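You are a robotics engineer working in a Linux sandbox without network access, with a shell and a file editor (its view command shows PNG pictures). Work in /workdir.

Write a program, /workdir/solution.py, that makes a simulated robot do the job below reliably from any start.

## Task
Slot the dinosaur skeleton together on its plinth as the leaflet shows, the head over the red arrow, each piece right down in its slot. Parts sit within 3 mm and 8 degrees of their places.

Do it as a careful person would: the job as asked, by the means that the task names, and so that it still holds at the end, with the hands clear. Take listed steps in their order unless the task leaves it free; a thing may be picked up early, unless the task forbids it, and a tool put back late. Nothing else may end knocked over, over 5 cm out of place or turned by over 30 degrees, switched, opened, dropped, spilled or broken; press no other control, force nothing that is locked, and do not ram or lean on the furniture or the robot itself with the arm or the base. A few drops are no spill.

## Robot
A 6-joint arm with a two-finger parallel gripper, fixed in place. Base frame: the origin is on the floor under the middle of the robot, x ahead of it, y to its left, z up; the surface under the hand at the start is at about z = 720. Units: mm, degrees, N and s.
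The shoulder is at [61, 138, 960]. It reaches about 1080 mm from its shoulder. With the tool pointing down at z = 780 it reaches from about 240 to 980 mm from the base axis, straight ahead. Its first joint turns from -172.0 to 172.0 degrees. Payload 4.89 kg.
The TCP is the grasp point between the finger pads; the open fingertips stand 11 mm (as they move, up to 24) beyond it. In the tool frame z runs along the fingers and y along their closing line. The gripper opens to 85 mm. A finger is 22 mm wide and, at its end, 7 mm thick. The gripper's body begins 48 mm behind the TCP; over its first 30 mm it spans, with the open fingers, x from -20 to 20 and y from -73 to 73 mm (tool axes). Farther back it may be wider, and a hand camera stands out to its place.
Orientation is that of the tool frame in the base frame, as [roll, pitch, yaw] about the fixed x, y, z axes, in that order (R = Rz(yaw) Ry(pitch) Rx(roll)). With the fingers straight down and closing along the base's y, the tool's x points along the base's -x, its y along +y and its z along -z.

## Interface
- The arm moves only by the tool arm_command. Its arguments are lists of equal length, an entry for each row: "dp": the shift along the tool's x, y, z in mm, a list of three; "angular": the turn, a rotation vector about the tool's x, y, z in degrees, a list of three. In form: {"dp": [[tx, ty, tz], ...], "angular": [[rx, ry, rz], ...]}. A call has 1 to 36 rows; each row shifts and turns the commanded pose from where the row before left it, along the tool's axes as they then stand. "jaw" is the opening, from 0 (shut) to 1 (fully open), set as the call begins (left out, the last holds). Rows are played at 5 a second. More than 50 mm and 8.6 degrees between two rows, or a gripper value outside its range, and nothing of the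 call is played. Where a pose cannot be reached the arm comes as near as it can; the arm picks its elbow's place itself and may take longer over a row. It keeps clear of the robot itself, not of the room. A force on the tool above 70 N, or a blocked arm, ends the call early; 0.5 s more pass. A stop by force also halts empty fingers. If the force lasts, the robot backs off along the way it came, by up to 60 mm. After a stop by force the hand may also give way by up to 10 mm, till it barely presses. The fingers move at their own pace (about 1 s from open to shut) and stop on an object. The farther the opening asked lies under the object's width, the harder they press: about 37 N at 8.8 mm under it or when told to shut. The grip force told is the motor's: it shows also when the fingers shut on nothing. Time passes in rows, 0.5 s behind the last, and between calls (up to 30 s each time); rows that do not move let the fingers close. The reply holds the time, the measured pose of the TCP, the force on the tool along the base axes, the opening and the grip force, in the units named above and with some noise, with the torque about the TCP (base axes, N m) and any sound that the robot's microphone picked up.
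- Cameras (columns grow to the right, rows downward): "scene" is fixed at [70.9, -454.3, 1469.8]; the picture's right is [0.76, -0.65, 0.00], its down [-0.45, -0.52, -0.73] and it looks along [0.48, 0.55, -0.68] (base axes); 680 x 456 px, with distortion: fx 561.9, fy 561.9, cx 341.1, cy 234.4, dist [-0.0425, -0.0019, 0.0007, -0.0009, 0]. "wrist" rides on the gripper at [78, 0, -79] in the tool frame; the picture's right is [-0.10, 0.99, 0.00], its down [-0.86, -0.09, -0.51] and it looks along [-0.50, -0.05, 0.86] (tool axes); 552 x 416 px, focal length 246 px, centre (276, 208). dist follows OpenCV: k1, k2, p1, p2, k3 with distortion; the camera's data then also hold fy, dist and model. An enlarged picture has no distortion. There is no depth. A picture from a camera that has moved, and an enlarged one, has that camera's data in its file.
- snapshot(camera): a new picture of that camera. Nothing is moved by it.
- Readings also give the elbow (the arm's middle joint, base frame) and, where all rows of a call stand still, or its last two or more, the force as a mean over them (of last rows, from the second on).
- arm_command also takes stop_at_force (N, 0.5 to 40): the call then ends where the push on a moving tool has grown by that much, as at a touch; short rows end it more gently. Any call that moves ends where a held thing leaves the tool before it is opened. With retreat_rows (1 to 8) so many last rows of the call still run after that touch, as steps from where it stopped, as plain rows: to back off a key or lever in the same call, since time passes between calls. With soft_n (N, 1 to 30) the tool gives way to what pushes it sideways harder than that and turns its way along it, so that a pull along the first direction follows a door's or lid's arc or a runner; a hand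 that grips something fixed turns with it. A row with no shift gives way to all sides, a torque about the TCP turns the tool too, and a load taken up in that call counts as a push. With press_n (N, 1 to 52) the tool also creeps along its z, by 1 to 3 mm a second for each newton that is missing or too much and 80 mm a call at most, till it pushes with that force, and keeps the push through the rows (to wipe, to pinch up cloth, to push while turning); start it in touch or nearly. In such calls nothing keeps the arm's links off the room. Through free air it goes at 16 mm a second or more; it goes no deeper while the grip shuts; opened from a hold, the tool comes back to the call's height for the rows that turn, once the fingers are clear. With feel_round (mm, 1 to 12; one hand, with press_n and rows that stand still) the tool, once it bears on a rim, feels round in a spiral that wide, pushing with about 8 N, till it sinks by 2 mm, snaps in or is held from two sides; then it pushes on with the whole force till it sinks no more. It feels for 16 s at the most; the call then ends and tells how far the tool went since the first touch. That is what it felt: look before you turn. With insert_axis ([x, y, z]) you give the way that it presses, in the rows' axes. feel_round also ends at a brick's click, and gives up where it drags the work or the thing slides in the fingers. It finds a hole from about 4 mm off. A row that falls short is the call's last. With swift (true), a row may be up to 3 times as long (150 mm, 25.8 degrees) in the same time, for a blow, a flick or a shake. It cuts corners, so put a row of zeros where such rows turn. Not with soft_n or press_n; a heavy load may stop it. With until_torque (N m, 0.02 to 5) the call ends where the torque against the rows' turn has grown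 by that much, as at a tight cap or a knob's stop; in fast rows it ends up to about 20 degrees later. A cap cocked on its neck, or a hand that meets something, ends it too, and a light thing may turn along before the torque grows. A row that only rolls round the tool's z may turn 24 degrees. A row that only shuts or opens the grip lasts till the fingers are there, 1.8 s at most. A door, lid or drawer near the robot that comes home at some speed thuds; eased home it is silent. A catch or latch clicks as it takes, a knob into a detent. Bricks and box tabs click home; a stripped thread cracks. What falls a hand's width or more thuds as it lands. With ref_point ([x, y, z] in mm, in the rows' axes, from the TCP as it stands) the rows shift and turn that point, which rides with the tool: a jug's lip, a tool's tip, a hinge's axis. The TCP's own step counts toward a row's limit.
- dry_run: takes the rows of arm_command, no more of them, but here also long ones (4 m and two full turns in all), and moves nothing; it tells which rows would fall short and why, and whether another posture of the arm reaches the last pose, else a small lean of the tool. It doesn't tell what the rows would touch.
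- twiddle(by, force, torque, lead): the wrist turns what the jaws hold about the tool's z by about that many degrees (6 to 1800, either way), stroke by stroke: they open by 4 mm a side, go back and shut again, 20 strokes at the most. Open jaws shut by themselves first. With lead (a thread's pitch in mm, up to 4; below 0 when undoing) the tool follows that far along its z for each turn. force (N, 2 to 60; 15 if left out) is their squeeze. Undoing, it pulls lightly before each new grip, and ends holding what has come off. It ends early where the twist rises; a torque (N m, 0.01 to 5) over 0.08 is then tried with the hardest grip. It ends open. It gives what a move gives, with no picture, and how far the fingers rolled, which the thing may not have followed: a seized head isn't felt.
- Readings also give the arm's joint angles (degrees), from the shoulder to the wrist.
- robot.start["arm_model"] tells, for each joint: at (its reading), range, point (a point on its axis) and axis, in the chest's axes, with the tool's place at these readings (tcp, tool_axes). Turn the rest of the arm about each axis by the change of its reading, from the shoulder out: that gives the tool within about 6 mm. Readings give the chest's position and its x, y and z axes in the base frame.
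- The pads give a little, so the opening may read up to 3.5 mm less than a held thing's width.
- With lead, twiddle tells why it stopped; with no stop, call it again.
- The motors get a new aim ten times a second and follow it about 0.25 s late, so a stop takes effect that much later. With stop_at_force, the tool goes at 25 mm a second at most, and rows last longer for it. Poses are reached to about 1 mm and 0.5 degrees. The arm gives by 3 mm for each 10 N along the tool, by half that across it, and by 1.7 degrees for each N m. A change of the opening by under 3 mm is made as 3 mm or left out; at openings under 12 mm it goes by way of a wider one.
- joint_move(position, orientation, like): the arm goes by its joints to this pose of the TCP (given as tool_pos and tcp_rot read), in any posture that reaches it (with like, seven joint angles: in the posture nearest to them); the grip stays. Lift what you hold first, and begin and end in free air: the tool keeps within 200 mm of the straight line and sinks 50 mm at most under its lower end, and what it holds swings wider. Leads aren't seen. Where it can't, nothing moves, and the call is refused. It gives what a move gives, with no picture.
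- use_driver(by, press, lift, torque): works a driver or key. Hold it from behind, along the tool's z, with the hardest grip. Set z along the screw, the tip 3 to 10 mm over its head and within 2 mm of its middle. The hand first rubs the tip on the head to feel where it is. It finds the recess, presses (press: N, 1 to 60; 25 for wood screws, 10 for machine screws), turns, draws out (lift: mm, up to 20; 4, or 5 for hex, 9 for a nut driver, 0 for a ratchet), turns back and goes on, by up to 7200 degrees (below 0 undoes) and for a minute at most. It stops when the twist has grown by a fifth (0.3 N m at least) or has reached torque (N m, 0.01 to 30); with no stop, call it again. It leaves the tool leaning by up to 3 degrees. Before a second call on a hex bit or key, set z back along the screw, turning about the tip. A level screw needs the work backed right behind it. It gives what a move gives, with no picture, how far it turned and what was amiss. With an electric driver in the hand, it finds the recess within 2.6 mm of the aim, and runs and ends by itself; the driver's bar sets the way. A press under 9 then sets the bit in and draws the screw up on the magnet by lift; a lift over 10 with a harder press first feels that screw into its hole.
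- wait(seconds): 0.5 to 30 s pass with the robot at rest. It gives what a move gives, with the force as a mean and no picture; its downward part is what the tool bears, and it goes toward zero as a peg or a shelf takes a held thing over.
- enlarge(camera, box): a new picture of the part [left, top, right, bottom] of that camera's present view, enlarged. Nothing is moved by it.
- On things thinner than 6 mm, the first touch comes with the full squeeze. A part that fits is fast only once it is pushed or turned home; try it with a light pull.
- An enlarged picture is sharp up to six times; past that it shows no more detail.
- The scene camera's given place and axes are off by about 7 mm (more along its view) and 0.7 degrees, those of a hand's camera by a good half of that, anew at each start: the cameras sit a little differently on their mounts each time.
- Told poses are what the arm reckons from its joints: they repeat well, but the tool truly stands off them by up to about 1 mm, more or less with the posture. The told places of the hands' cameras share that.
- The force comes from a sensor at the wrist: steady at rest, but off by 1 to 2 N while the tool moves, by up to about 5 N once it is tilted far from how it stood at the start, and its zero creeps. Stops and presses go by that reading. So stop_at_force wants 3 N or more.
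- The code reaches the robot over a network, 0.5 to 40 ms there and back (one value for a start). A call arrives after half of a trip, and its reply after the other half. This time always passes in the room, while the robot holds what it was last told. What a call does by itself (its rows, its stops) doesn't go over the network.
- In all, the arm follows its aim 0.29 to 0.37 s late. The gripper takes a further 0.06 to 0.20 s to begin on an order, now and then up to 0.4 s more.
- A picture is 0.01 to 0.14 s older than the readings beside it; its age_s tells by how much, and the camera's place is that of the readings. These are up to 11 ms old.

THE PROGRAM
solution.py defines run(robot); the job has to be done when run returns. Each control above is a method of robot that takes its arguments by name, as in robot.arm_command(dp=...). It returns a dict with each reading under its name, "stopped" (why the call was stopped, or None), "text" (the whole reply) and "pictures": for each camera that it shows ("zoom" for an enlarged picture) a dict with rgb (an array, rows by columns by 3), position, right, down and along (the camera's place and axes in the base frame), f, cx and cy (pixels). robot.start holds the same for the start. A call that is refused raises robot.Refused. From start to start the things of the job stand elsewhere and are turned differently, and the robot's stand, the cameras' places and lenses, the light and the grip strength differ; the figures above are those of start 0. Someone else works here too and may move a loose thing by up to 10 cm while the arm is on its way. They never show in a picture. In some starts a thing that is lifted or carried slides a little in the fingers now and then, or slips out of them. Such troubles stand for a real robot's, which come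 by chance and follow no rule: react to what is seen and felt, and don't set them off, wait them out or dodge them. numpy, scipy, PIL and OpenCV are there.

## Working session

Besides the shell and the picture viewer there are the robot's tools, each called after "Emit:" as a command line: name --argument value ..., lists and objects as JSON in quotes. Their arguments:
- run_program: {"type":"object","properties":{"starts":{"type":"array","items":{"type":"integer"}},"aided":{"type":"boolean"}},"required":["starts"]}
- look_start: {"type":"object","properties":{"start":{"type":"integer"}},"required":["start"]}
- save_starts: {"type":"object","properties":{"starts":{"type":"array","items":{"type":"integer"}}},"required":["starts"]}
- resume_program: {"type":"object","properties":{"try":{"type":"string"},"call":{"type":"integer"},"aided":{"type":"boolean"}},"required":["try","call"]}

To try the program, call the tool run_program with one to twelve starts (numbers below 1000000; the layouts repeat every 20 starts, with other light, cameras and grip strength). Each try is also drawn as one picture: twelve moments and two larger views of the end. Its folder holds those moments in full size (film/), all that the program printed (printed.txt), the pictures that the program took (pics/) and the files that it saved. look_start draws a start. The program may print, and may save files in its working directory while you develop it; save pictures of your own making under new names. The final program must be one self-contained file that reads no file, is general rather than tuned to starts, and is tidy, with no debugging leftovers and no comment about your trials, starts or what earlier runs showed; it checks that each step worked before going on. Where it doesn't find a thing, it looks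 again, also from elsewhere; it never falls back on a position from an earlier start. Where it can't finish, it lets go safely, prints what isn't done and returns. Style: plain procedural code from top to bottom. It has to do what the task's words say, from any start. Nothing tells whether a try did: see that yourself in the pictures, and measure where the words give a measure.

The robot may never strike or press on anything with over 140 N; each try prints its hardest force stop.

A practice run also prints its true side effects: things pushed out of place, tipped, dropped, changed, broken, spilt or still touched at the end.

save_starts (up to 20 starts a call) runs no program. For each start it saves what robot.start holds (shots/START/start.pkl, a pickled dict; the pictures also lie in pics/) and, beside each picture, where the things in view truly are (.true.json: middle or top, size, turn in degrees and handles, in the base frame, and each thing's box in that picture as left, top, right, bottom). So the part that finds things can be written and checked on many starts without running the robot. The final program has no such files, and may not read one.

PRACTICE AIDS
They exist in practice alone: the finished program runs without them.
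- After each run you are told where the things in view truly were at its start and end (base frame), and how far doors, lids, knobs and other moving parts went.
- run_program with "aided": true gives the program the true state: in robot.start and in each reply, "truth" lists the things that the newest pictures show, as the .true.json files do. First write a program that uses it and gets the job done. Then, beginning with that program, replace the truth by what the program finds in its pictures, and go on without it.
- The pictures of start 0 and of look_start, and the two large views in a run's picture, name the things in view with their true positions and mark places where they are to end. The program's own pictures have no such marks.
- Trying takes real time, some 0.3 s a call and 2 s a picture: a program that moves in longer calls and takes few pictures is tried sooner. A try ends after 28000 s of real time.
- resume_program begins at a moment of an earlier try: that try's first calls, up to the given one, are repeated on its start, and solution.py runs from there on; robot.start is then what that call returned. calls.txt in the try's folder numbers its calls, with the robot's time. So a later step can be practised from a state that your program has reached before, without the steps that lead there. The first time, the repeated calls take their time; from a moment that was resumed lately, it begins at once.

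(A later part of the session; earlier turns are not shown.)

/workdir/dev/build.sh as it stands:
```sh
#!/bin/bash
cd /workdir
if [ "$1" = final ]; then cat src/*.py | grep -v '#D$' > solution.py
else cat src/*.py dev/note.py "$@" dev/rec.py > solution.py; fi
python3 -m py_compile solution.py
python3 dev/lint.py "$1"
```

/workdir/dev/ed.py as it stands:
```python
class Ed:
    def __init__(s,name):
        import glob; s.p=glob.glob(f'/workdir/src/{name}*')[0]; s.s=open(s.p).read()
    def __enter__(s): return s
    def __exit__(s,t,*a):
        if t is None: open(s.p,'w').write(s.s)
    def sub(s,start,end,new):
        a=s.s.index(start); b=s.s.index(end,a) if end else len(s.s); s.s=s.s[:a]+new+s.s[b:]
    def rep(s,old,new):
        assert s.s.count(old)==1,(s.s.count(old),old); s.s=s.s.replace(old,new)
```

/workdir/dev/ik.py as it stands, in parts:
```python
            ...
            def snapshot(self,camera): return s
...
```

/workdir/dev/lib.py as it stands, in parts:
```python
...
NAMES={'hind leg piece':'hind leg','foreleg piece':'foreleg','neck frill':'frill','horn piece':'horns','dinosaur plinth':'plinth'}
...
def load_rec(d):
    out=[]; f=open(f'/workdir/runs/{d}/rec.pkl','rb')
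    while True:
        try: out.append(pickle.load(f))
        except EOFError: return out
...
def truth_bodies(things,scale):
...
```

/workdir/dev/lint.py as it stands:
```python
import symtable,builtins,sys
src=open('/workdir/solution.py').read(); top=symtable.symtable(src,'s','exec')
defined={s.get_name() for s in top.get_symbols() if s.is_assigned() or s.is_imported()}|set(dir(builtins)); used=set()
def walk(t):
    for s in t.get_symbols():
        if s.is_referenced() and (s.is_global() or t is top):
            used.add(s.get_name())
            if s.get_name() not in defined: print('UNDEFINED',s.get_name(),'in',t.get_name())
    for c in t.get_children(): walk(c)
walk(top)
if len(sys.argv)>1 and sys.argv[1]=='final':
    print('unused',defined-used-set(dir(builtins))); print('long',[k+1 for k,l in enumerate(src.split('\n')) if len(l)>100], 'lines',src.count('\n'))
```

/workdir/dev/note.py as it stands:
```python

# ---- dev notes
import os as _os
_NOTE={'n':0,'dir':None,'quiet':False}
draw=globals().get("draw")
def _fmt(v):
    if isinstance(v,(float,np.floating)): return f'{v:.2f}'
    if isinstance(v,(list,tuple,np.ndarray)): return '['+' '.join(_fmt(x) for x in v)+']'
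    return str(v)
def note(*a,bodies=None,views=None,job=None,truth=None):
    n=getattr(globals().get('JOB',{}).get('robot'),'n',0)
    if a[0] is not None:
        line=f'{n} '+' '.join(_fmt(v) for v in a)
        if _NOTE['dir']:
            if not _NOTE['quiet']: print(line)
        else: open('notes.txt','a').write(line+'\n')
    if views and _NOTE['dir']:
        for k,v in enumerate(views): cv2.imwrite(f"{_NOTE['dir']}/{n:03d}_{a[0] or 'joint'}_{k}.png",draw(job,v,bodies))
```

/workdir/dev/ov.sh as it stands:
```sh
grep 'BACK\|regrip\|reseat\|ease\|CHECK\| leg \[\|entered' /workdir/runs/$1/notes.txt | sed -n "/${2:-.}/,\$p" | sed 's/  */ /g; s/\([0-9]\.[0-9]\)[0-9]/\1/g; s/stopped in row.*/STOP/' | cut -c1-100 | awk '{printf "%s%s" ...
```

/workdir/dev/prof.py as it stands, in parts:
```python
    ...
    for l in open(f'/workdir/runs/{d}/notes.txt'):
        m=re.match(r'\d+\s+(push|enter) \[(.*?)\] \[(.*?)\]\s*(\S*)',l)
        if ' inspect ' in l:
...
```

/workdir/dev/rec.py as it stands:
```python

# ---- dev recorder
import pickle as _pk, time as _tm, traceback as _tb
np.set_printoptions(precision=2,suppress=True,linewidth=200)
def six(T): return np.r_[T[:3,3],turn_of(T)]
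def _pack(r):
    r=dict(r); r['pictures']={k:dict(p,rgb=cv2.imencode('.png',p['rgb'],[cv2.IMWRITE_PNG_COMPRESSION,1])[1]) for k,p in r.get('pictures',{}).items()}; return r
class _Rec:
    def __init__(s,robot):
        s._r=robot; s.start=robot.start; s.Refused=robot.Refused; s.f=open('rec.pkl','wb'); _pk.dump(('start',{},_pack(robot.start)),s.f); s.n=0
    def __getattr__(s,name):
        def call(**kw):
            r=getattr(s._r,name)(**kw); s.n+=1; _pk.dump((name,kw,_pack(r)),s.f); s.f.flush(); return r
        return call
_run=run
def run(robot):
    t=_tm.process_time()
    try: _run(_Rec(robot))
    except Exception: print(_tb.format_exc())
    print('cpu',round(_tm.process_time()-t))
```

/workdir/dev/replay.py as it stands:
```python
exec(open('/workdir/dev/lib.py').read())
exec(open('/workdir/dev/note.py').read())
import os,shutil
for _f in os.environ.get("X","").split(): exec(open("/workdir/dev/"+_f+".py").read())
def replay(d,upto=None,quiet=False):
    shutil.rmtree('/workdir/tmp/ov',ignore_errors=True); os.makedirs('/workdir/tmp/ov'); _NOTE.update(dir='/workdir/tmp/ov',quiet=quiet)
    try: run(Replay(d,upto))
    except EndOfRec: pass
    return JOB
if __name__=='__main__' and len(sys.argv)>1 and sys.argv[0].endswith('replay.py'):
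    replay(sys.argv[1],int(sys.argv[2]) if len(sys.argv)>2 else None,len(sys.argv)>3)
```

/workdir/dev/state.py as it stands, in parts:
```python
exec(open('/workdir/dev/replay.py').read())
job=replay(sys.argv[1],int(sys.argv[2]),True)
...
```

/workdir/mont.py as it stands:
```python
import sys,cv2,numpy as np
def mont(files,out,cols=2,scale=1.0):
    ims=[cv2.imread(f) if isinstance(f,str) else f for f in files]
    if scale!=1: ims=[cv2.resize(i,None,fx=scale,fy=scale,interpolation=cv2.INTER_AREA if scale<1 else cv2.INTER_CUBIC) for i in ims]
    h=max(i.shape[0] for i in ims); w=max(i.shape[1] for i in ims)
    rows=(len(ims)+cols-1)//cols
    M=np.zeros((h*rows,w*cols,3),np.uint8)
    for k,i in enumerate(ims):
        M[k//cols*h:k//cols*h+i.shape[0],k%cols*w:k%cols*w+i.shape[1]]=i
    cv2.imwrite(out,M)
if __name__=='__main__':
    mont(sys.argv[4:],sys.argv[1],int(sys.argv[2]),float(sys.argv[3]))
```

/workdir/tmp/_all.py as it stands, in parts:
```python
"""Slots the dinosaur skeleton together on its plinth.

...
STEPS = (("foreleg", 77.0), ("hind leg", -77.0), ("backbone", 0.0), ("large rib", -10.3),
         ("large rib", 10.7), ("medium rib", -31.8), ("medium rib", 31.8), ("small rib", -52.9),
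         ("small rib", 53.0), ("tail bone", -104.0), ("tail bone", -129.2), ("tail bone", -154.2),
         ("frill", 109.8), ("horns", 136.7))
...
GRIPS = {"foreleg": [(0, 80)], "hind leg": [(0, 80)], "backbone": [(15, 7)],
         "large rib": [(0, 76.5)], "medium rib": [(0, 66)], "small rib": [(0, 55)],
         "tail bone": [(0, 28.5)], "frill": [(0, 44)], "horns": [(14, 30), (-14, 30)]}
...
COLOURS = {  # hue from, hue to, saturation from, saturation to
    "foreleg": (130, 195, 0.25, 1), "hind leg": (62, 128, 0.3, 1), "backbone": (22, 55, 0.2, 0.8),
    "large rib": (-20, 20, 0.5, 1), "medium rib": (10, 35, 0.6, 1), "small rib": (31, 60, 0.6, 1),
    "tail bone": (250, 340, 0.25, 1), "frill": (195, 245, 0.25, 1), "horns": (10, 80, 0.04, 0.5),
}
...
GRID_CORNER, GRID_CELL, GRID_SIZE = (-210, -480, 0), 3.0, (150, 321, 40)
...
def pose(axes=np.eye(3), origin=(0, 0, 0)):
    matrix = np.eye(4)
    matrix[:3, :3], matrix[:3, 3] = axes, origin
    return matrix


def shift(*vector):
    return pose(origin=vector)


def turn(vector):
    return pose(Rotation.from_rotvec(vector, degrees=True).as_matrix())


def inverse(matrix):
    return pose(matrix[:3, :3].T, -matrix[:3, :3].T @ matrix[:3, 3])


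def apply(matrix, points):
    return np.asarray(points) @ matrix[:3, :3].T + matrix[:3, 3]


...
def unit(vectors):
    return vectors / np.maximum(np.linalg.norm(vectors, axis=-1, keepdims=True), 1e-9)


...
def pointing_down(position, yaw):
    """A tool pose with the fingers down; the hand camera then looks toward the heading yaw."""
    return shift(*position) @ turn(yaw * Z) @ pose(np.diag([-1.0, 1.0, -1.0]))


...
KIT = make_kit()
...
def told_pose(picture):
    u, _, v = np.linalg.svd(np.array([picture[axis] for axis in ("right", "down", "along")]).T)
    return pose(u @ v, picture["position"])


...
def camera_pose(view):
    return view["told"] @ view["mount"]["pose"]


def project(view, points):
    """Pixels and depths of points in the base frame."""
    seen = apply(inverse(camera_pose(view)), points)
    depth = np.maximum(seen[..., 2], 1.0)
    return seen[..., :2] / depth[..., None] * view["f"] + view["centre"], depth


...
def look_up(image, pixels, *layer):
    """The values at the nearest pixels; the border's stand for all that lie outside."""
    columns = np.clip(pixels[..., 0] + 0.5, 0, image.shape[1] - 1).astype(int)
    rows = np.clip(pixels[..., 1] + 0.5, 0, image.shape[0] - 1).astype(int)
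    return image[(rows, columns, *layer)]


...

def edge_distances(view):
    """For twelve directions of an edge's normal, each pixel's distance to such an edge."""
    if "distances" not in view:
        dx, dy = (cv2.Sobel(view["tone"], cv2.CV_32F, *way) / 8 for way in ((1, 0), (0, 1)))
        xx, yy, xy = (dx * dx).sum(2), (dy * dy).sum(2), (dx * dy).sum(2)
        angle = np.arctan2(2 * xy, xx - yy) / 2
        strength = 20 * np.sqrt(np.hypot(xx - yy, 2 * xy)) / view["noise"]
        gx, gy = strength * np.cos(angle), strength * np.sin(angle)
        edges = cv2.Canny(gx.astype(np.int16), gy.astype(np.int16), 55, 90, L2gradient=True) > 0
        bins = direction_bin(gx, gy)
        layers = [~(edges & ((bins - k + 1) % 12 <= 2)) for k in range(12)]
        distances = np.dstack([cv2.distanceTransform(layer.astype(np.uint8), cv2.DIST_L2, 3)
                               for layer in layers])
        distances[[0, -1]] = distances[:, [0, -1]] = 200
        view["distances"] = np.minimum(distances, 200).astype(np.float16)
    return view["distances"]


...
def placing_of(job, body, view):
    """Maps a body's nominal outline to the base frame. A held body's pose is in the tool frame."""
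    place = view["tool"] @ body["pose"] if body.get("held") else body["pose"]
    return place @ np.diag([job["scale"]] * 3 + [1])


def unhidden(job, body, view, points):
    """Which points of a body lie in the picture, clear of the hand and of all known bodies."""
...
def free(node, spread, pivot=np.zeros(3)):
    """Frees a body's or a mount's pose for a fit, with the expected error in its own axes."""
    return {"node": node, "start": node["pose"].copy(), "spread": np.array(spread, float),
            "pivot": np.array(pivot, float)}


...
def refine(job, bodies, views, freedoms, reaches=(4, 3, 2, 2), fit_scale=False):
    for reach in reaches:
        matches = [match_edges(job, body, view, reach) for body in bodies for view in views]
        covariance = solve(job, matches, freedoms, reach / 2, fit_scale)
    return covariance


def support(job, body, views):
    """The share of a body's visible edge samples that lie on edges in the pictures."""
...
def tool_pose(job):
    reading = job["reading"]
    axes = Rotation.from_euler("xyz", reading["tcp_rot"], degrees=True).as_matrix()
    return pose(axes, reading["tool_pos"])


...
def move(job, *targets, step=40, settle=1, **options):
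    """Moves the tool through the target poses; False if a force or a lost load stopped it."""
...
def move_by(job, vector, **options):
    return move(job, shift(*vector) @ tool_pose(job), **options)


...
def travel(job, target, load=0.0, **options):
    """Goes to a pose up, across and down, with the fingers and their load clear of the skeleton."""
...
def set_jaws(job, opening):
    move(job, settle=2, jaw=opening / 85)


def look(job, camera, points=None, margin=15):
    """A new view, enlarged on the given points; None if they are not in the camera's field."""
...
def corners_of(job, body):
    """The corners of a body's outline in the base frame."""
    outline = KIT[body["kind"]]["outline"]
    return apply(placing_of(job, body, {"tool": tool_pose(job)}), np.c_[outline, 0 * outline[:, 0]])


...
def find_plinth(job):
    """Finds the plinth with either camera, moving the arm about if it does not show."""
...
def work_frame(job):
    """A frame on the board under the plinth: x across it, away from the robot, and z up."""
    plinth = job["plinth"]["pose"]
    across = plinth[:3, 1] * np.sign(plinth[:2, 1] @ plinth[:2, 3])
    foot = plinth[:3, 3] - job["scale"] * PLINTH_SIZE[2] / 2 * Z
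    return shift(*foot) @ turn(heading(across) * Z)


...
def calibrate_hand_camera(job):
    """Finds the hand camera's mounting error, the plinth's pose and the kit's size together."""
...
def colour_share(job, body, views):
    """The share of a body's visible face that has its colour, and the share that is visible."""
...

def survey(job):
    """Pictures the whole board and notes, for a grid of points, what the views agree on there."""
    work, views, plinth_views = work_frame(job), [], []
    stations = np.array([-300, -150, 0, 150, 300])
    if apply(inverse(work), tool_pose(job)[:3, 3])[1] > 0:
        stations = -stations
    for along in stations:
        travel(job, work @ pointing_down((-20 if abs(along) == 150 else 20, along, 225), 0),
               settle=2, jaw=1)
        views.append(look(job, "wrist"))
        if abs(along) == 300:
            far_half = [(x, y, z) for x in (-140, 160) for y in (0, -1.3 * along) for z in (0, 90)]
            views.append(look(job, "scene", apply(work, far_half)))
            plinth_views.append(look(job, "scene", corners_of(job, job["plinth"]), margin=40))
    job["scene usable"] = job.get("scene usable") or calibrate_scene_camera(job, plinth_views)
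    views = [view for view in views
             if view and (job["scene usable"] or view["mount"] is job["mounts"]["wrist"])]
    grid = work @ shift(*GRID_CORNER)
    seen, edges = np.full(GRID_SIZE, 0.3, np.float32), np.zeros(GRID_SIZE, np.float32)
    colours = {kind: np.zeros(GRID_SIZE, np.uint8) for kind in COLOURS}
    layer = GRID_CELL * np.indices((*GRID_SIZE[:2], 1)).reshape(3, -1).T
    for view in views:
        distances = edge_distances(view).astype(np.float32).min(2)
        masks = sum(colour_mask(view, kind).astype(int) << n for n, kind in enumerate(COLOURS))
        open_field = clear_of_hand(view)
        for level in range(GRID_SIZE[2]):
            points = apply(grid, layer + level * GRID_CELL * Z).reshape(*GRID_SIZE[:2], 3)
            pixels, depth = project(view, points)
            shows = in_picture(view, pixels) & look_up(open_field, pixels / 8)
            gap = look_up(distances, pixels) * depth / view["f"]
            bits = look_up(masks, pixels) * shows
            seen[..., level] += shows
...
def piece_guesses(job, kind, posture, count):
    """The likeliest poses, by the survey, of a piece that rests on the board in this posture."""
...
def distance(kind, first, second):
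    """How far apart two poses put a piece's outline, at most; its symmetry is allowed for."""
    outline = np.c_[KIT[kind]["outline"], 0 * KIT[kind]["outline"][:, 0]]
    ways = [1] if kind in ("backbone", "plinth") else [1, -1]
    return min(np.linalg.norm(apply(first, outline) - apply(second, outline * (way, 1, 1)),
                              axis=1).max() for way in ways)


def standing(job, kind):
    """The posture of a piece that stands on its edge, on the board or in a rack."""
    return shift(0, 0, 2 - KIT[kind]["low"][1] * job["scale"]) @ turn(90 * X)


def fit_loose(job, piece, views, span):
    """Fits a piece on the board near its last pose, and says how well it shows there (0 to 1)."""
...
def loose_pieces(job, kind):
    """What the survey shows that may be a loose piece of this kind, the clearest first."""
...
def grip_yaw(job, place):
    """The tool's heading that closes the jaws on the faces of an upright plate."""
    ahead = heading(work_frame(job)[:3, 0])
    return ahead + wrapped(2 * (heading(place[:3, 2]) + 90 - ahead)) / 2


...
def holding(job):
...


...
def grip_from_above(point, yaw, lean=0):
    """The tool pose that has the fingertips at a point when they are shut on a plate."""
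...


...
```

```bash
cd /workdir && cat > dev/sv.py <<'E'
# cache the job at the end of a survey: sv.py RUN [CALL]
exec(open('/workdir/dev/replay.py').read())
def cached(d,call=32):
    p=f'/workdir/tmp/sv_{d}_{call}.pkl'
    if not os.path.exists(p):
        job=replay(d,call,True); rec=job['robot'].rec
        things={}
        for n,kw,rep in rec[max(call-16,0):call+1]:
            t=rep.get('truth') or []
            for o in (t['things'] if isinstance(t,dict) else t): things[(o['name'],*np.round(np.array(o['centre'])/6))]=o
        th=[]
        for o in things.values():
            if not any(q['name']==o['name'] and np.linalg.norm(np.subtract(q['centre'],o['centre']))<6 for q in th): th.append(o)
        st={k:job[k] for k in job if k not in('robot','survey')}
        st['views']=[{k:v[k] for k in v if k not in('distances','hsv')} for v in job['survey']['views']]; st['things']=th
        for b in st['skeleton']: b.pop('views',None)
        pickle.dump(st,open(p,'wb'))
    return pickle.load(open(p,'rb'))
E
cat > /tmp/a.py <<'E'
exec(open('/workdir/dev/sv.py').read())
ims=[]
for s in (1,2,4,7,9,10,11,12):
    job=cached(f'028_start{s}')
    v=[v for v in job['views'] if v['mount'] is job['mounts']['wrist']]
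    sc=[v for v in job['views'] if v['mount'] is not job['mounts']['wrist']]
    row=[cv2.resize(x['rgb'][:,:,::-1].astype(np.uint8),(400,300),interpolation=cv2.INTER_AREA) for x in (v[1],sc[-1])]
    ims.append(np.hstack(row))
cv2.imwrite('/workdir/tmp/m.png',np.vstack([np.hstack(ims[k:k+2]) for k in range(0,8,2)]))
E
python3 /tmp/a.py
```

```text
(no output)
```

View /workdir/tmp/m.png

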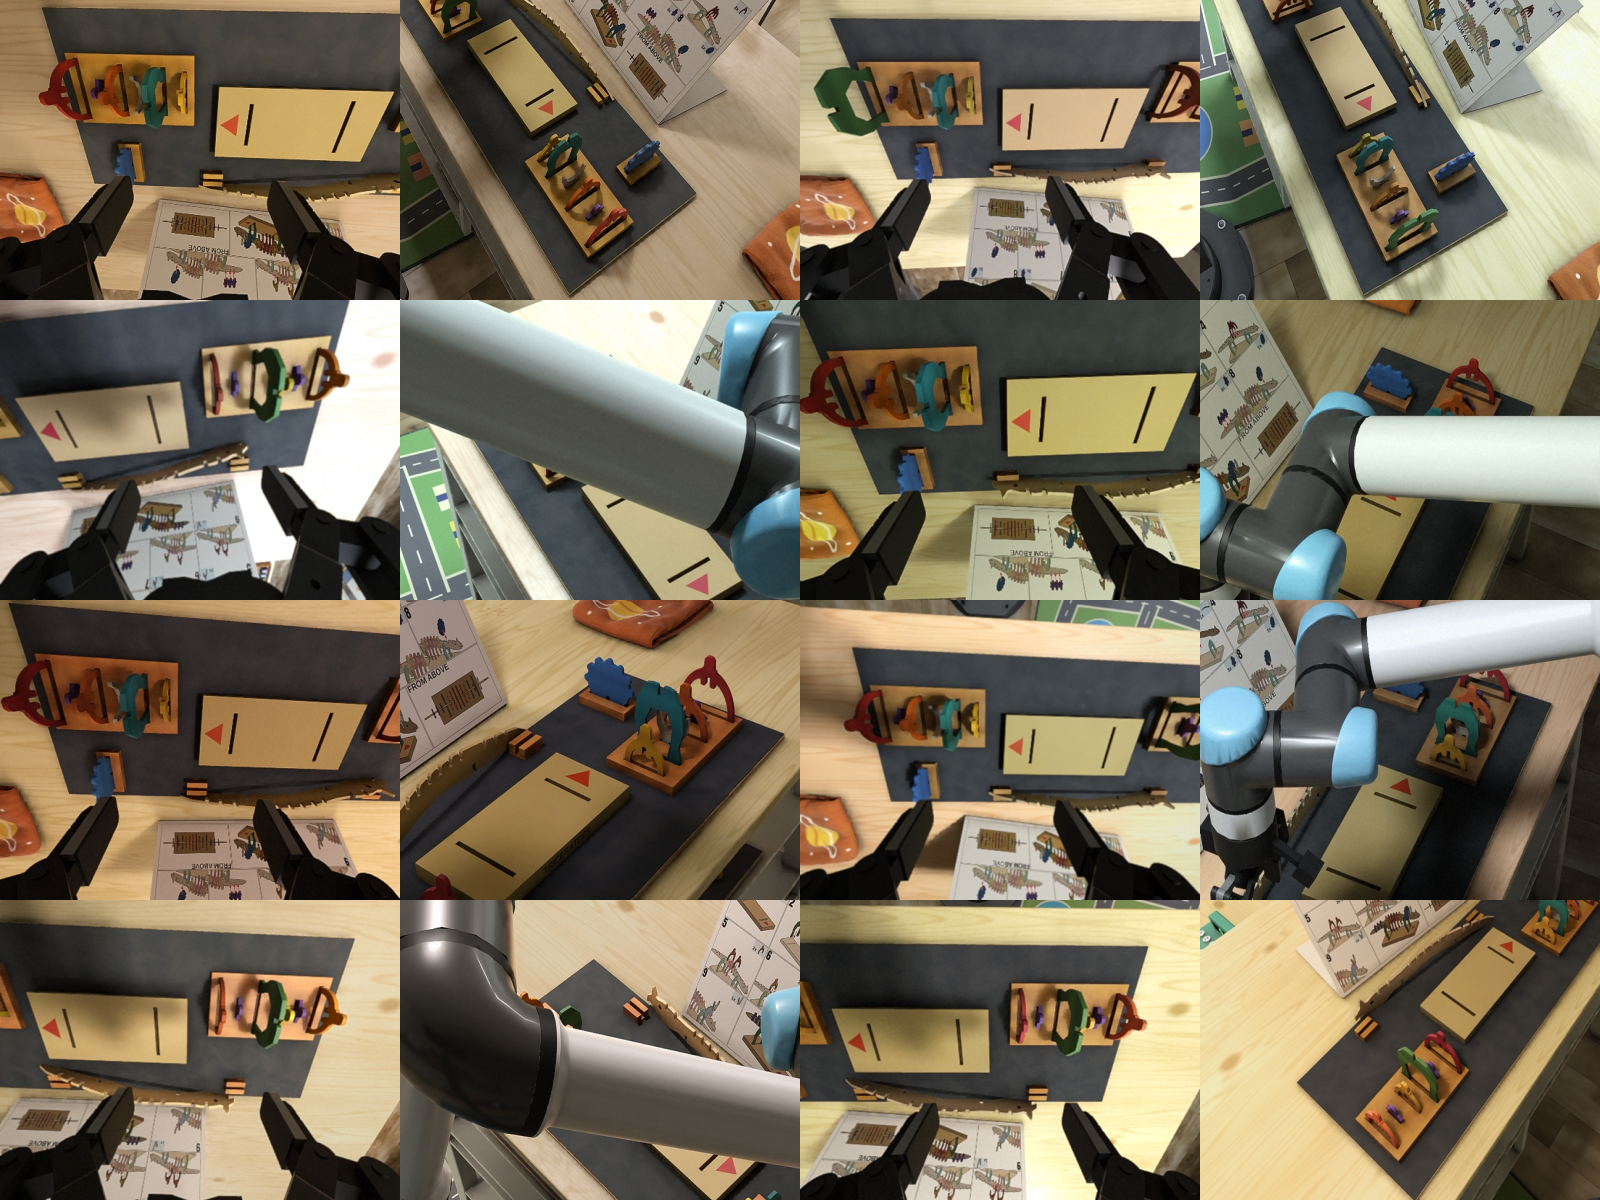

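```bash
cd /workdir && cat > dev/col.py <<'E'
exec(open('/workdir/dev/sv.py').read())
runs=[f'028_start{s}' for s in (1,2,4,7,9,10,11,12)]+['027_start0','027_start3','025_start5','025_start8','024_start13']
out=[]
for d in runs:
    try: job=cached(d)
    except Exception as e: print(d,'fail',e); continue
    tb=[b for b in truth_bodies(job['things'],job['scale']) if b['kind']!='plinth']
    job['bodies']=[job['plinth']]+tb
    W=work_frame(job)
    for b in tb:
        b['hidden below']=W[2,3]+18
        refine(job,[b],job['views'],[free(b,[1,1,1,.5,1,.5])],(3,2))
    for cam in('wrist','scene'):
        vs=[v for v in job['views'] if v['mount'] is job['mounts'][cam]]
        if not vs: continue
        def col(pts,body):
            c=[look_up(v['rgb'],project(v,pts[unhidden(job,body,v,pts)])[0]) for v in vs]; return np.vstack(c)
        board=col(apply(W,[(x,y,0.5) for x in(-130,-110,-90) for y in range(-120,121,20)]),job['plinth'])
        pl=col(apply(W,[(x,y,21) for x in(-45,0,45) for y in range(-60,61,15)]),job['plinth'])
        for b in tb:
            cs=[]
            for v in vs:
                P=placing_of(job,b,v); side=np.sign(apply(np.linalg.inv(P),camera_pose(v)[:3,3])[2])
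                pts=apply(P,KIT[b['kind']]['face']+side*3.1*Z); pts=pts[unhidden(job,b,v,pts)]
                if len(pts)>15 and abs(unit(camera_pose(v)[:3,3]-pts[0])@b['pose'][:3,2])>0.2: cs.append(look_up(cv2.GaussianBlur(v['rgb'],(0,0),.8),project(v,pts)[0]))
            for c in cs: out.append((d,cam,b['kind'],np.median(board,0),np.median(pl,0),c))
        print(d,cam,np.median(board,0),np.median(pl,0),len(tb))
pickle.dump(out,open('/workdir/tmp/col.pkl','wb'))
E
python3 dev/col.py
```

```text
028_start1 wrist [74. 69. 64.] [209. 173. 100.] 14
028_start1 scene [40. 38. 36.] [175.  152.5  98. ] 14
028_start2 wrist [69. 71. 75.] [214. 184. 143.] 14
028_start2 scene [40. 45. 47.] [176.5 167.5 140. ] 14
028_start4 wrist [62.5 69.  77. ] [188. 173. 140.] 14
028_start4 scene [40. 45. 47.] [192.5 180.  138. ] 14
028_start7 wrist [54. 61. 56.] [189.5 175.5 100. ] 14
028_start7 scene [54. 61. 59.] [175. 175. 103.] 14
028_start9 wrist [48.5 42.5 42. ] [160. 121.  71.] 14
028_start9 scene [46.  44.  47.5] [159. 126.  75.] 14
028_start10 wrist [63. 68. 72.] [191.  176.5 117. ] 14
028_start10 scene [60. 66. 70.] [166.5 153.  106.5] 14
028_start11 wrist [69. 68. 65.] [208. 178. 120.] 14
028_start11 scene [33.5 32.  29.5] [164.  132.5  95. ] 14
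028_start12 wrist [55. 56. 56.] [177. 156. 102.] 14
028_start12 scene [51. 49. 45.] [172. 139.  81.] 14
027_start0 wrist [54. 54. 49.] [170.  147.  100.5] 14
027_start0 scene [37. 33. 30.] [197.  163.5  99.5] 14
027_start3 wrist [68. 69. 70.] [213. 187. 136.] 14
027_start3 scene [48. 51. 49.] [232. 215. 155.] 14
025_start5 wrist [57. 59. 54.] [209. 186. 108.] 14
025_start5 scene [58.  53.  54.5] [192.  153.   83.5] 14
025_start8 wrist [51. 51. 52.] [176.5 147.  101. ] 14
025_start8 scene [34. 34. 39.] [126. 107.  79.] 14
024_start13 wrist [66.  63.5 67. ] [199. 168. 128.] 14
024_start13 scene [74. 80. 80.] [214. 198. 131.] 14
```

```bash
cd /workdir && cat > /tmp/a.py <<'E'
import pickle,numpy as np,cv2,colorsys
np.set_printoptions(precision=2,suppress=True,linewidth=200)
out=pickle.load(open('/workdir/tmp/col.pkl','rb'))
kinds=sorted({o[2] for o in out})
for mode in('none','board','plinth'):
    print(mode)
    for k in kinds:
        H=[];S=[];V=[]
        for d,cam,kind,b,p,c in out:
            if kind!=k: continue
            g={'none':np.ones(3),'board':b.mean()/b,'plinth':np.array([190,165,110])/p*p.mean()/155}[mode]
            m=np.median(c,0)*g; h,s,v=colorsys.rgb_to_hsv(*m/255); h*=360
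            H.append(h-360 if h>340 else h);S.append(s);V.append(v*255)
        q=[1,10,50,90,99]
        print(f'  {k:10s} {len(H):3d} H',np.percentile(H,q).round(),'S',np.percentile(S,q),'V',np.percentile(V,[1,10,50]).round())
E
python3 /tmp/a.py
```

```text
none
  backbone    91 H [29. 30. 34. 42. 78.] S [0.1  0.41 0.54 0.66 0.76] V [53. 65. 78.]
  foreleg     57 H [ 66. 139. 158. 175. 194.] S [0.09 0.36 0.47 0.6  0.65] V [23. 34. 51.]
  frill       38 H [ 31. 210. 215. 219. 224.] S [0.05 0.44 0.53 0.63 0.66] V [41. 70. 89.]
  hind leg    48 H [ 54.  80.  88. 102. 106.] S [0.16 0.44 0.55 0.66 0.73] V [24. 30. 46.]
  horns       44 H [ 22.  27.  33.  49. 165.] S [0.09 0.19 0.35 0.53 0.63] V [38. 45. 59.]
  large rib   82 H [ -2.   0.   9.  18. 100.] S [0.1  0.7  0.81 0.91 0.95] V [38. 47. 70.]
  medium rib  55 H [ 6. 14. 21. 28. 59.] S [0.14 0.75 0.87 0.95 0.99] V [63. 74. 94.]
  small rib   74 H [20. 29. 38. 45. 85.] S [0.09 0.72 0.85 0.96 0.98] V [41. 49. 80.]
  tail bone   83 H [-19. -11. 285. 334. 339.] S [0.11 0.27 0.48 0.6  0.68] V [20. 25. 42.]
board
  backbone    91 H [19. 30. 33. 39. 49.] S [0.09 0.46 0.54 0.61 0.72] V [53. 64. 80.]
  foreleg     57 H [ 35. 142. 159. 173. 189.] S [0.07 0.36 0.46 0.59 0.64] V [23. 32. 52.]
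  frill       38 H [ 34. 206. 216. 221. 221.] S [0.18 0.41 0.55 0.59 0.61] V [40. 74. 89.]
  hind leg    48 H [ 40.  82.  87.  98. 100.] S [0.17 0.46 0.55 0.67 0.72] V [25. 29. 46.]
  horns       44 H [ 18.  25.  35.  39. 137.] S [0.08 0.29 0.34 0.49 0.62] V [36. 46. 59.]
  large rib   82 H [-2.  1.  8. 16. 84.] S [0.05 0.72 0.82 0.92 0.95] V [39. 46. 72.]
  medium rib  55 H [ 7. 15. 20. 26. 43.] S [0.14 0.78 0.87 0.94 0.99] V [61. 72. 95.]
  small rib   74 H [23. 29. 37. 45. 56.] S [0.08 0.74 0.85 0.95 0.97] V [39. 50. 84.]
  tail bone   83 H [-19. -14. 298. 333. 336.] S [0.02 0.26 0.47 0.59 0.64] V [18. 25. 41.]
plinth
  backbone    91 H [30. 31. 35. 38. 81.] S [0.11 0.45 0.54 0.6  0.69] V [52. 61. 78.]
  foreleg     57 H [129. 139. 160. 186. 276.] S [0.13 0.36 0.47 0.6  0.69] V [23. 32. 52.]
  frill       38 H [ 39. 199. 216. 221. 225.] S [0.13 0.34 0.54 0.64 0.67] V [38. 69. 91.]
  hind leg    48 H [ 41.  82.  88.  99. 109.] S [0.22 0.44 0.55 0.65 0.7 ] V [25. 29. 46.]
  horns       44 H [ 21.  28.  37.  44. 284.] S [0.11 0.25 0.36 0.52 0.64] V [35. 44. 59.]
  large rib   82 H [-3.  0.  9. 18. 55.] S [0.17 0.71 0.81 0.92 0.95] V [39. 46. 72.]
  medium rib  55 H [ 12.  16.  20.  28. 181.] S [0.2  0.76 0.88 0.94 0.99] V [60. 72. 93.]
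  small rib   74 H [ 27.  29.  38.  46. 262.] S [0.15 0.73 0.85 0.95 0.97] V [39. 49. 84.]
  tail bone   83 H [-19. -14. 287. 336. 339.] S [0.13 0.28 0.48 0.58 0.67] V [18. 24. 42.]
```

```bash
cd /workdir && python3 - <<'E'
exec(open('/workdir/dev/ed.py').read())
with Ed('60') as e:
    e.rep('''def survey(job):
    """Pictures the whole board and notes, for a grid of points, what the views agree on there."""
''','''def survey(job):
    """Pictures the whole board with both cameras."""
''')
    e.rep('''    views = [view for view in views
             if view and (job["scene usable"] or view["mount"] is job["mounts"]["wrist"])]
    grid = work @ shift(*GRID_CORNER)
''','''    views = [view for view in views
             if view and (job["scene usable"] or view["mount"] is job["mounts"]["wrist"])]
    chart(job, views)


def chart(job, views):
    """Notes, for a grid of points, the edges and colours that the views agree on there."""
    grid = work_frame(job) @ shift(*GRID_CORNER)
''')
E
cat > dev/t8.py <<'E'
exec(open('/workdir/dev/sv.py').read())
runs=sys.argv[1:] or [f'028_start{s}' for s in (1,2,4,7,9,10,11,12)]+['027_start0','027_start3','025_start5','025_start8','024_start13']
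for d in runs:
    job=cached(d); t=time.time(); chart(job,job['views']); t1=time.time()
    tb=truth_bodies(job['things'],job['scale']); line=[]
    for kind in COLOURS:
        c=loose_pieces(job,kind); T=[b for b in tb if b['kind']==kind]
        ok=[min(distance(kind,p['pose'],b['pose']) for b in T)<8 for p in c]
        good=[p['merit'] for p,o in zip(c,ok) if o]; bad=[p['merit'] for p,o in zip(c,ok) if not o]
        line.append(f"{kind[:2]} "+','.join('%.0f'%(100*g) for g in good+[0]*(len(T)-len(good)))+'/%.0f'%(100*max(bad+[0])))
    print(d[4:],' '.join(line),'%.0f %.0f'%(t1-t,time.time()-t1))
E
python3 dev/t8.py; python3 - <<'E'
exec(open('/workdir/dev/sv.py').read())
for s in (1,2,4,7,9,10,11,12):
    job=cached(f'028_start{s}'); print(s,[(o['name'],o['tilt'],o['yaw']) for o in job['things'] if o.get('tilt',0)>1 and o['name']!='leaflet'])
E
```

```text
start1 fo 95/41 hi 71/22 ba 0/43 la 90,0/38 me 79,0/41 sm 80,0/43 ta 79,43,0/41 fr 84/37 ho 62/62 3 27
start2 fo 90/40 hi 93/38 ba 69/50 la 79,72/36 me 81,75/44 sm 81,62/40 ta 83,73,0/41 fr 81/40 ho 76/47 2 30
start4 fo 78/35 hi 49/19 ba 60/45 la 77,57/31 me 73,0/43 sm 74,0/40 ta 70,43,0/42 fr 74/35 ho 67/53 3 30
start7 fo 62/25 hi 75/34 ba 68/56 la 86,75/0 me 76,73/35 sm 57,0/42 ta 62,56,49/32 fr 84/39 ho 0/58 3 26
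start9 fo 82/38 hi 80/26 ba 78/54 la 82,78/47 me 77,0/42 sm 83,60/39 ta 55,51,47/46 fr 89/34 ho 54/59 2 31
start10 fo 78/39 hi 75/37 ba 64/42 la 70,66/0 me 70,70/42 sm 79,63/42 ta 71,68,0/35 fr 55/30 ho 0/48 2 31
start11 fo 91/37 hi 71/29 ba 78/57 la 83,67/40 me 72,66/55 sm 81,49/39 ta 76,47,44/38 fr 85/38 ho 62/50 2 31
start12 fo 90/43 hi 84/34 ba 79/58 la 85,82/50 me 76,0/44 sm 84,62/39 ta 74,60,51/43 fr 82/39 ho 57/62 2 32
start0 fo 85/28 hi 88/37 ba 82/59 la 88,86/0 me 87,79/48 sm 75,67/51 ta 68,61,45/40 fr 71/33 ho 58/60 3 31
start3 fo 88/41 hi 86/43 ba 69/53 la 86,83/0 me 85,71/41 sm 79,55/40 ta 72,68,61/49 fr 80/43 ho 73/46 2 32
start5 fo 70/28 hi 85/36 ba 76/51 la 89,77/0 me 84,0/53 sm 73,70/0 ta 62,54,0/0 fr 90/40 ho 0/47 2 31
start8 fo 91/34 hi 86/33 ba 75/53 la 83,83/0 me 77,0/43 sm 86,68/35 ta 69,65,62/30 fr 64/36 ho 64/57 3 31
start13 fo 89/47 hi 85/24 ba 79/56 la 95,87/0 me 85,79/46 sm 84,78/42 ta 76,71,65/0 fr 67/32 ho 68/52 2 29
1 []
2 []
4 [('large rib', 2, 88.0)]
7 []
9 []
10 []
11 []
12 []
```

```bash
cd /workdir && cat > /tmp/a.py <<'E'
exec(open('/workdir/dev/sv.py').read())
for d,kinds in (('028_start1',['backbone','large rib','medium rib','small rib']),('028_start4',['medium rib','small rib']),('028_start9',['medium rib']),('028_start7',['horns'])):
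    job=cached(d); chart(job,job['views']); tb=truth_bodies(job['things'],job['scale']); W=work_frame(job)
    print(d,job['scale'],job['scene usable'],six(job['plinth']['pose']),[o['centre'] for o in job['things'] if 'plinth' in o['name']])
    for kind in kinds:
        T=[b for b in tb if b['kind']==kind]
        G=piece_guesses(job,kind,standing(job,kind),12)
        for b in T:
            ds=[distance(kind,g,b['pose']) for g in G]; k=int(np.argmin(ds))
            p={'kind':kind,'pose':G[k]}; m=fit_loose(job,p,job['views'],7)
            q=dict(b); m2=fit_loose(job,q,job['views'],2)
            print('  ',kind,apply(inverse(W),b['pose'][:3,3]),'rank',k,'d %.1f'%ds[k],'fit %.2f d %.1f'%(m,distance(kind,p['pose'],b['pose'])),'| true %.2f'%m2,np.round([support(job,q,[v]) for v in job['views']],1),np.round(colour_share(job,q,job['views']),2))
E
python3 /tmp/a.py
```

```text
028_start1 0.9929860511051988 True [605.72 -33.62 740.65  -0.05  -0.03 -85.66] [[606.0, -33.0, 741.0]]
   backbone [114.33  47.69  28.85] rank 8 d 4.8 fit 0.71 d 0.9 | true 0.71 [0.8 0.2 0.8 0.8 0.8 0.9 0.9] [0.83 1.  ]
   large rib [-48.18 246.97   2.54] rank 6 d 1.4 fit 0.58 d 1.3 | true 0.58 [0.  0.  0.  0.4 1.  1.  0.8] [0.62 0.91]
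   large rib [ -46.84 -343.83    2.54] rank 0 d 1.9 fit 0.90 d 1.7 | true 0.89 [0.8 0.  0.9 0.  0.  0.  0.9] [0.98 0.9 ]
   medium rib [ -46.99 -279.63    2.91] rank 4 d 6.4 fit 0.79 d 1.2 | true 0.78 [0.7 0.  0.9 0.2 0.  0.  0.8] [0.92 0.87]
   medium rib [-44.4  363.01  -0.09] rank 9 d 600.6 fit 0.48 d 605.1 | true 0.60 [0.  0.1 0.  0.  0.9 0.9 0. ] [0.66 0.84]
   small rib [-47.76 279.03   2.52] rank 0 d 462.4 fit 0.80 d 461.2 | true 0.41 [0.  0.  0.  0.4 0.7 0.9 0. ] [0.33 0.87]
   small rib [ -47.56 -181.31    2.52] rank 0 d 4.8 fit 0.80 d 1.6 | true 0.81 [0.6 0.  0.9 0.9 0.4 0.  0.7] [0.77 0.87]
028_start4 1.0084084517071306 True [665.57 -14.01 733.51   0.03  -0.05 -86.06] [[666.0, -14.0, 733.0]]
   medium rib [ -49.22 -284.28    2.59] rank 0 d 1.6 fit 0.73 d 1.2 | true 0.74 [0.  0.8 0.  0.1 0.8 0.6 0. ] [0.97 0.87]
   medium rib [-48.62 350.18   2.59] rank 0 d 635.2 fit 0.73 d 634.2 | true 0.45 [0.8 0.  0.4 0.  0.  0.  0.2] [0.56 0.87]
   small rib [-48.16 284.     2.28] rank 0 d 473.3 fit 0.74 d 469.0 | true 0.38 [0.7 0.  0.4 0.6 0.  0.  0. ] [0.46 0.88]
   small rib [ -48.4  -185.1     2.28] rank 0 d 4.2 fit 0.74 d 1.5 | true 0.74 [0.  0.7 0.  0.8 0.9 0.5 0. ] [0.72 0.87]
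028_start9 1.0169664796543727 True [656.63 -38.41 730.28   0.01  -0.07 -83.52] [[657.0, -38.0, 730.0]]
   medium rib [ -49.33 -286.86    2.57] rank 6 d 9.2 fit 0.73 d 0.9 | true 0.73 [0.8 0.7 0.8 0.  0.  0.  0.7] [0.85 0.87]
   medium rib [-47.96 354.09   2.57] rank 0 d 3.9 fit 0.77 d 3.1 | true 0.77 [0.  0.9 0.  0.  0.8 0.5 0. ] [0.98 0.87]
028_start7 1.0278171373809284 True [ 656.22 -151.19  744.12    0.06   -0.1   -94.68] [[656.0, -151.0, 743.0]]
   horns [ -50.44 -256.78    1.46] rank 2 d 274.7 fit 0.53 d 278.1 | true 0.39 [0.8 0.  0.8 0.5 0.  0.  0. ] [0.22 0.83]
```

```bash
cd /workdir && cat > /tmp/a.py <<'E'
exec(open('/workdir/dev/lib.py').read())
import re
for d in sorted(glob.glob('/workdir/runs/028*')):
    N=open(d+'/notes.txt').read().split('\n'); out=[]
    for k,l in enumerate(N):
        if ' joint ' in l and ' joint ' not in N[k-1]:
            sup,ch=[np.array(x.split(),float) for x in re.findall(r'\[(.*?)\]',l)]
            if abs(ch[:3]).max()>1.5 or abs(ch[3:]).max()>1.5 or sup.min()<0.5: out.append(l.replace(' joint',''))
    print(d[-7:],*out,sep='\n   ')
    r=load_rec(d.split('/')[-1]); last={}
    for k,(n,kw,rep) in enumerate(r):
        for o in rep.get('truth') or []:
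            if NAMES.get(o['name'],o['name']) in COLOURS: continue
            if o['name'] in last and np.linalg.norm(np.subtract(o['centre'],last[o['name']]))>3: print('   JUMP',k,o['name'],last[o['name']],o['centre'])
            last[o['name']]=o['centre']
E
python3 /tmp/a.py; grep -h ' lift ' runs/028_start11/notes.txt | cut -c1-50 | tr '\n' ';'; grep -h 'CHECK' runs/028_start{2,10,11}/notes.txt | cut -c1-90 | awk 'NR%3==0'
```

```text
_start1
start10
   100 backbone [0.87 0.91] [1.56 0.04 0.42 -0.11 -0.06 -0.03]
   568 horns [0.48 0.79] [0.11 0.53 0.10 -0.26 -0.04 -0.30]
start11
   431 tail bone [0.74 0.91] [-0.73 -2.81 0.53 0.01 0.06 0.13]
start12
_start2
   304 small rib [0.73 0.90] [0.11 -4.16 0.45 -0.19 0.14 0.05]
_start4
_start7
_start9
41 lift 5.50 30.27 ;68 lift 5.50 29.31 ;96 lift 5.50 29.25 ;182 lift 5.50 29.82 ;211 lift 5.50 29.38 ;240 lift 0.00 29.94 stopped in row 5: the held thi;249 lift 5.50 29.72 ;278 lift 5.50 29.70 ;307 lift 5.50 29.90 ;350 lift 0.00 30.54 stopped in row 6: the held thi;359 lift 5.50 30.58 ;388 lift 5.50 29.46 ;426 lift 5.50 29.69 ;481 lift 0.00 30.35 stopped in row 7: the held thi;171 CHECK large rib [0.04 -0.13 -0.30] [-0.13 0.06 -0.09] [0.93 0.93]
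260 CHECK medium rib [-0.02 -0.14 -0.03] [-0.01 0.47 0.19] [0.95 0.44]
356 CHECK tail bone [0.14 -0.46 -0.07] [-0.25 0.68 -1.16] [0.89 0.94]
571 CHECK frill [0.21 -1.14 -0.62] [-0.36 -0.37 0.09] [0.94 0.16]
85 CHECK hind leg [0.03 -0.27 0.47] [-0.29 -0.03 -0.02] [0.92 0.96]
218 CHECK medium rib [0.00 0.03 0.00] [-0.16 -0.06 -0.07] [0.90 0.88]
308 CHECK small rib [-0.14 -0.29 -0.07] [0.23 0.58 -0.12] [0.91 0.88]
515 CHECK tail bone [0.03 -0.27 0.33] [-1.06 0.52 0.41] [0.83 0.88]
59 CHECK foreleg [0.19 -0.73 -0.20] [-0.26 -0.14 -0.14] [0.87 0.86]
231 CHECK large rib [0.08 -0.25 -0.34] [0.31 -0.20 0.01] [0.91 0.76]
327 CHECK small rib [0.24 -0.30 -0.04] [-0.02 -0.17 -0.64] [0.89 0.91]
472 CHECK tail bone [0.12 -0.51 0.35] [-0.63 -1.57 0.70] [0.83 0.92]
```

```bash
cd /workdir && cat dev/ik.py | head -30; python3 - <<'E'
import pickle
s=pickle.load(open('/workdir/shots/0/start.pkl','rb'))
print({k:v for k,v in s.items() if k not in('pictures','text','truth')})
E
```

```text
exec(open('/workdir/dev/lib.py').read())
from scipy.optimize import least_squares
def fk(m,q,allp=False):
    T=np.eye(4); P=[]
    for k in range(7):
        p=np.array(m['point'][k]); a=np.array(m['axis'][k]); P.append(apply(T,p))
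        T=T@shift(*p)@turn(a*(q[k]-m['at'][k]))@shift(*-p)
    R=T@pose(np.array(m['tool_axes']).T,m['tcp'])
    return (R,np.array(P)) if allp else R
def ik(m,T,q0):
    def r(q):
        D=inverse(fk(m,q))@T; return np.r_[D[:3,3],5*turn_of(D),1e-3*(q-q0)]
    s=least_squares(r,q0); return s.x,np.linalg.norm(s.fun[:6])
def layouts():
    try: return pickle.load(open('/workdir/tmp/layouts.pkl','rb'))
    except Exception: pass
    out=[]
    for k in range(20):
        s=pickle.load(open(f'/workdir/shots/{k}/start.pkl','rb'))
        class R:
            start=s
            def snapshot(self,camera): return s
        job={'robot':R(),'reading':s,'scale':1.,'bodies':[],'mounts':{'wrist':{'pose':pose()},'scene':{'pose':pose()}}}
        g=plinth_guesses(look(job,'scene'),746)[0]
        L=[]
        for f in sorted(glob.glob(f'/workdir/shots/{k}/pics/*.true.json')):
            t=json.load(open(f)); t=t['things'] if isinstance(t,dict) else t
            for o in t:
                if not any(o['name']==p['name'] and np.allclose(o['centre'],p['centre']) for p in L): L.append(o)
        out.append({'plinth':g,'things':L,'model':s['arm_model'],'chest':pose(np.array(s['chest axes']).T,s['chest position']),'scene':told_pose(s['pictures']['scene'])})
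{'stopped': None, 'time_s': 0.0, 'tool_pos': [544.9, 130.9, 971.4], 'tcp_rot': [180.0, 0.0, 180.0], 'force': [0.0, 0.0, 0.0], 'wrist_torque': [0.0, 0.0, 0.0], 'opening': 85.1, 'gripper_force': 0.0, 'joint angles': [-0.3, 4.2, 0.0, 111.6, 115.8, 90.0, -0.4], 'elbow': [91.1, 7.0, 1384.1], 'chest position': [-0.1, 0.2, 960.0], 'chest axes': [[1.0, -0.0001, 0.0], [0.0001, 1.0, 0.0], [0.0, 0.0, 1.0]], 'arm_model': {'at': [-0.34, 4.17, 0.0, 111.62, 115.83, 90.0, -0.35], 'range': [[-170.0, 170.0], [-95.0, 112.0], [0.0, 0.0], [2.0, 164.0], [-66.0, 273.0], [-170.0, 170.0], [-175.0, 175.0]], 'point': [[60.0, 0.0, 0.0], [60.8, 138.0, 0.0], [60.8, 138.0, 0.0], [90.9, 6.8, 423.9], [443.9, 4.7, 253.3], [444.6, 131.7, 253.3], [544.7, 131.1, 153.4]], 'axis': [[0.0, 0.0, 1.0], [0.006, 1.0, 0.0], [0.0, 0.0, 0.0], [0.006, 1.0, 0.0], [-0.006, -1.0, 0.0], [-1.0, 0.006, -0.0007], [0.0007, 0.0, -1.0]], 'slides': [False, False, False, False, False, False, False], 'tcp': [544.8, 131.1, 11.4], 'tool_axes': [[-1.0, -0.0001, -0.0007], [-0.0001, 1.0, 0.0], [0.0007, 0.0, -1.0]]}}
```

```bash
cd /workdir && cp -r src tmp/src_028 && python3 - <<'E'
exec(open('/workdir/dev/ed.py').read())
with Ed('60') as e:
    e.sub('    stations = np.array([-300','    job["scene usable"] =','''    stations = list(zip([-20, 45, -60, 45, -60, 45, -60, 45, -20], range(-400, 401, 100)))
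    if apply(inverse(work), tool_pose(job)[:3, 3])[1] > 0:
        stations.reverse()
    for across, along in stations:
        travel(job, work @ pointing_down((across, along, 225), 0), settle=2, jaw=1)
        views.append(look(job, "wrist"))
        if abs(along) == 400:
            far_half = [(x, y, z) for x in (-140, 160) for y in (0, -along) for z in (0, 90)]
            views.append(look(job, "scene", apply(work, far_half)))
            plinth_views.append(look(job, "scene", corners_of(job, job["plinth"]), margin=40))
''')
E
cat > dev/x2.py <<'E'
def run(robot):
    job = {"robot": robot, "reading": robot.start, "scale": 1.0, "bodies": [],
           "mounts": {"wrist": {"pose": pose()}, "scene": {"pose": pose()}}}
    globals()["JOB"] = job
    job["hand camera"] = inverse(tool_pose(job)) @ told_pose(robot.start["pictures"]["wrist"])
    job["plinth"] = find_plinth(job)
    calibrate_hand_camera(job)
    job["bodies"] = job["skeleton"] = [job["plinth"]]
    survey(job)
    note("scale", 1000 * job["scale"], "permille")
    rng=np.random.default_rng(int(abs(job['plinth']['pose'][1,3])))
    names={'hind leg piece':'hind leg','foreleg piece':'foreleg','neck frill':'frill','horn piece':'horns'}
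    W=work_frame(job); things=[]
    for y in (-200,200):
        travel(job,W@pointing_down((0,y,260),0)); 
        for o in robot.snapshot(camera='wrist')['truth']:
            if not any(q['centre']==o['centre'] for q in things): things.append(o)
    n=0
    for kind,along in STEPS:
        o=[o for o in things if names.get(o['name'],o['name'])==kind]
        if not o: continue
        o=o[0]; things.remove(o)
        mid=(KIT[kind]['low']+KIT[kind]['high'])/2*job['scale']
        P=shift(*o['centre'])@turn((o['yaw']+(0 if kind=='backbone' else -90))*Z)@turn(90*X)@shift(-mid[0],-mid[1],0)
        g=grip_from_above(apply(P,np.r_[GRIPS[kind][0],0]*job['scale']),grip_yaw(job,P))
        if rng.uniform()<0.35: continue
        travel(job,shift(0,0,45)@g,jaw=22/85)
        if move(job,g,step=5,stop_at_force=5): set_jaws(job,0)
        if holding(job):
            move_by(job,30*Z,step=8); u=rng.uniform()
            if u<0.35: move_by(job,rng.uniform(10,150)*Z+np.r_[rng.uniform(-8,8,2),0])
            else:
                s=apply(job['plinth']['pose'],along*X); d=(s-g[:3,3])*(1,1,0)*rng.uniform(0,1)+np.r_[rng.uniform(-30,30,2),0]
                move_by(job,170*Z); move_by(job,d,settle=0)
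            move(job,tool_pose(job)@turn(rng.uniform(-6,6,3)))
            n+=1
        set_jaws(job,25); move_by(job,40*Z)
        if n==4: survey(job); note('surveyed'); n+=1
    survey(job)
    note('surveyed')
E
dev/build.sh dev/x2.py
```

```text
(no output)
```

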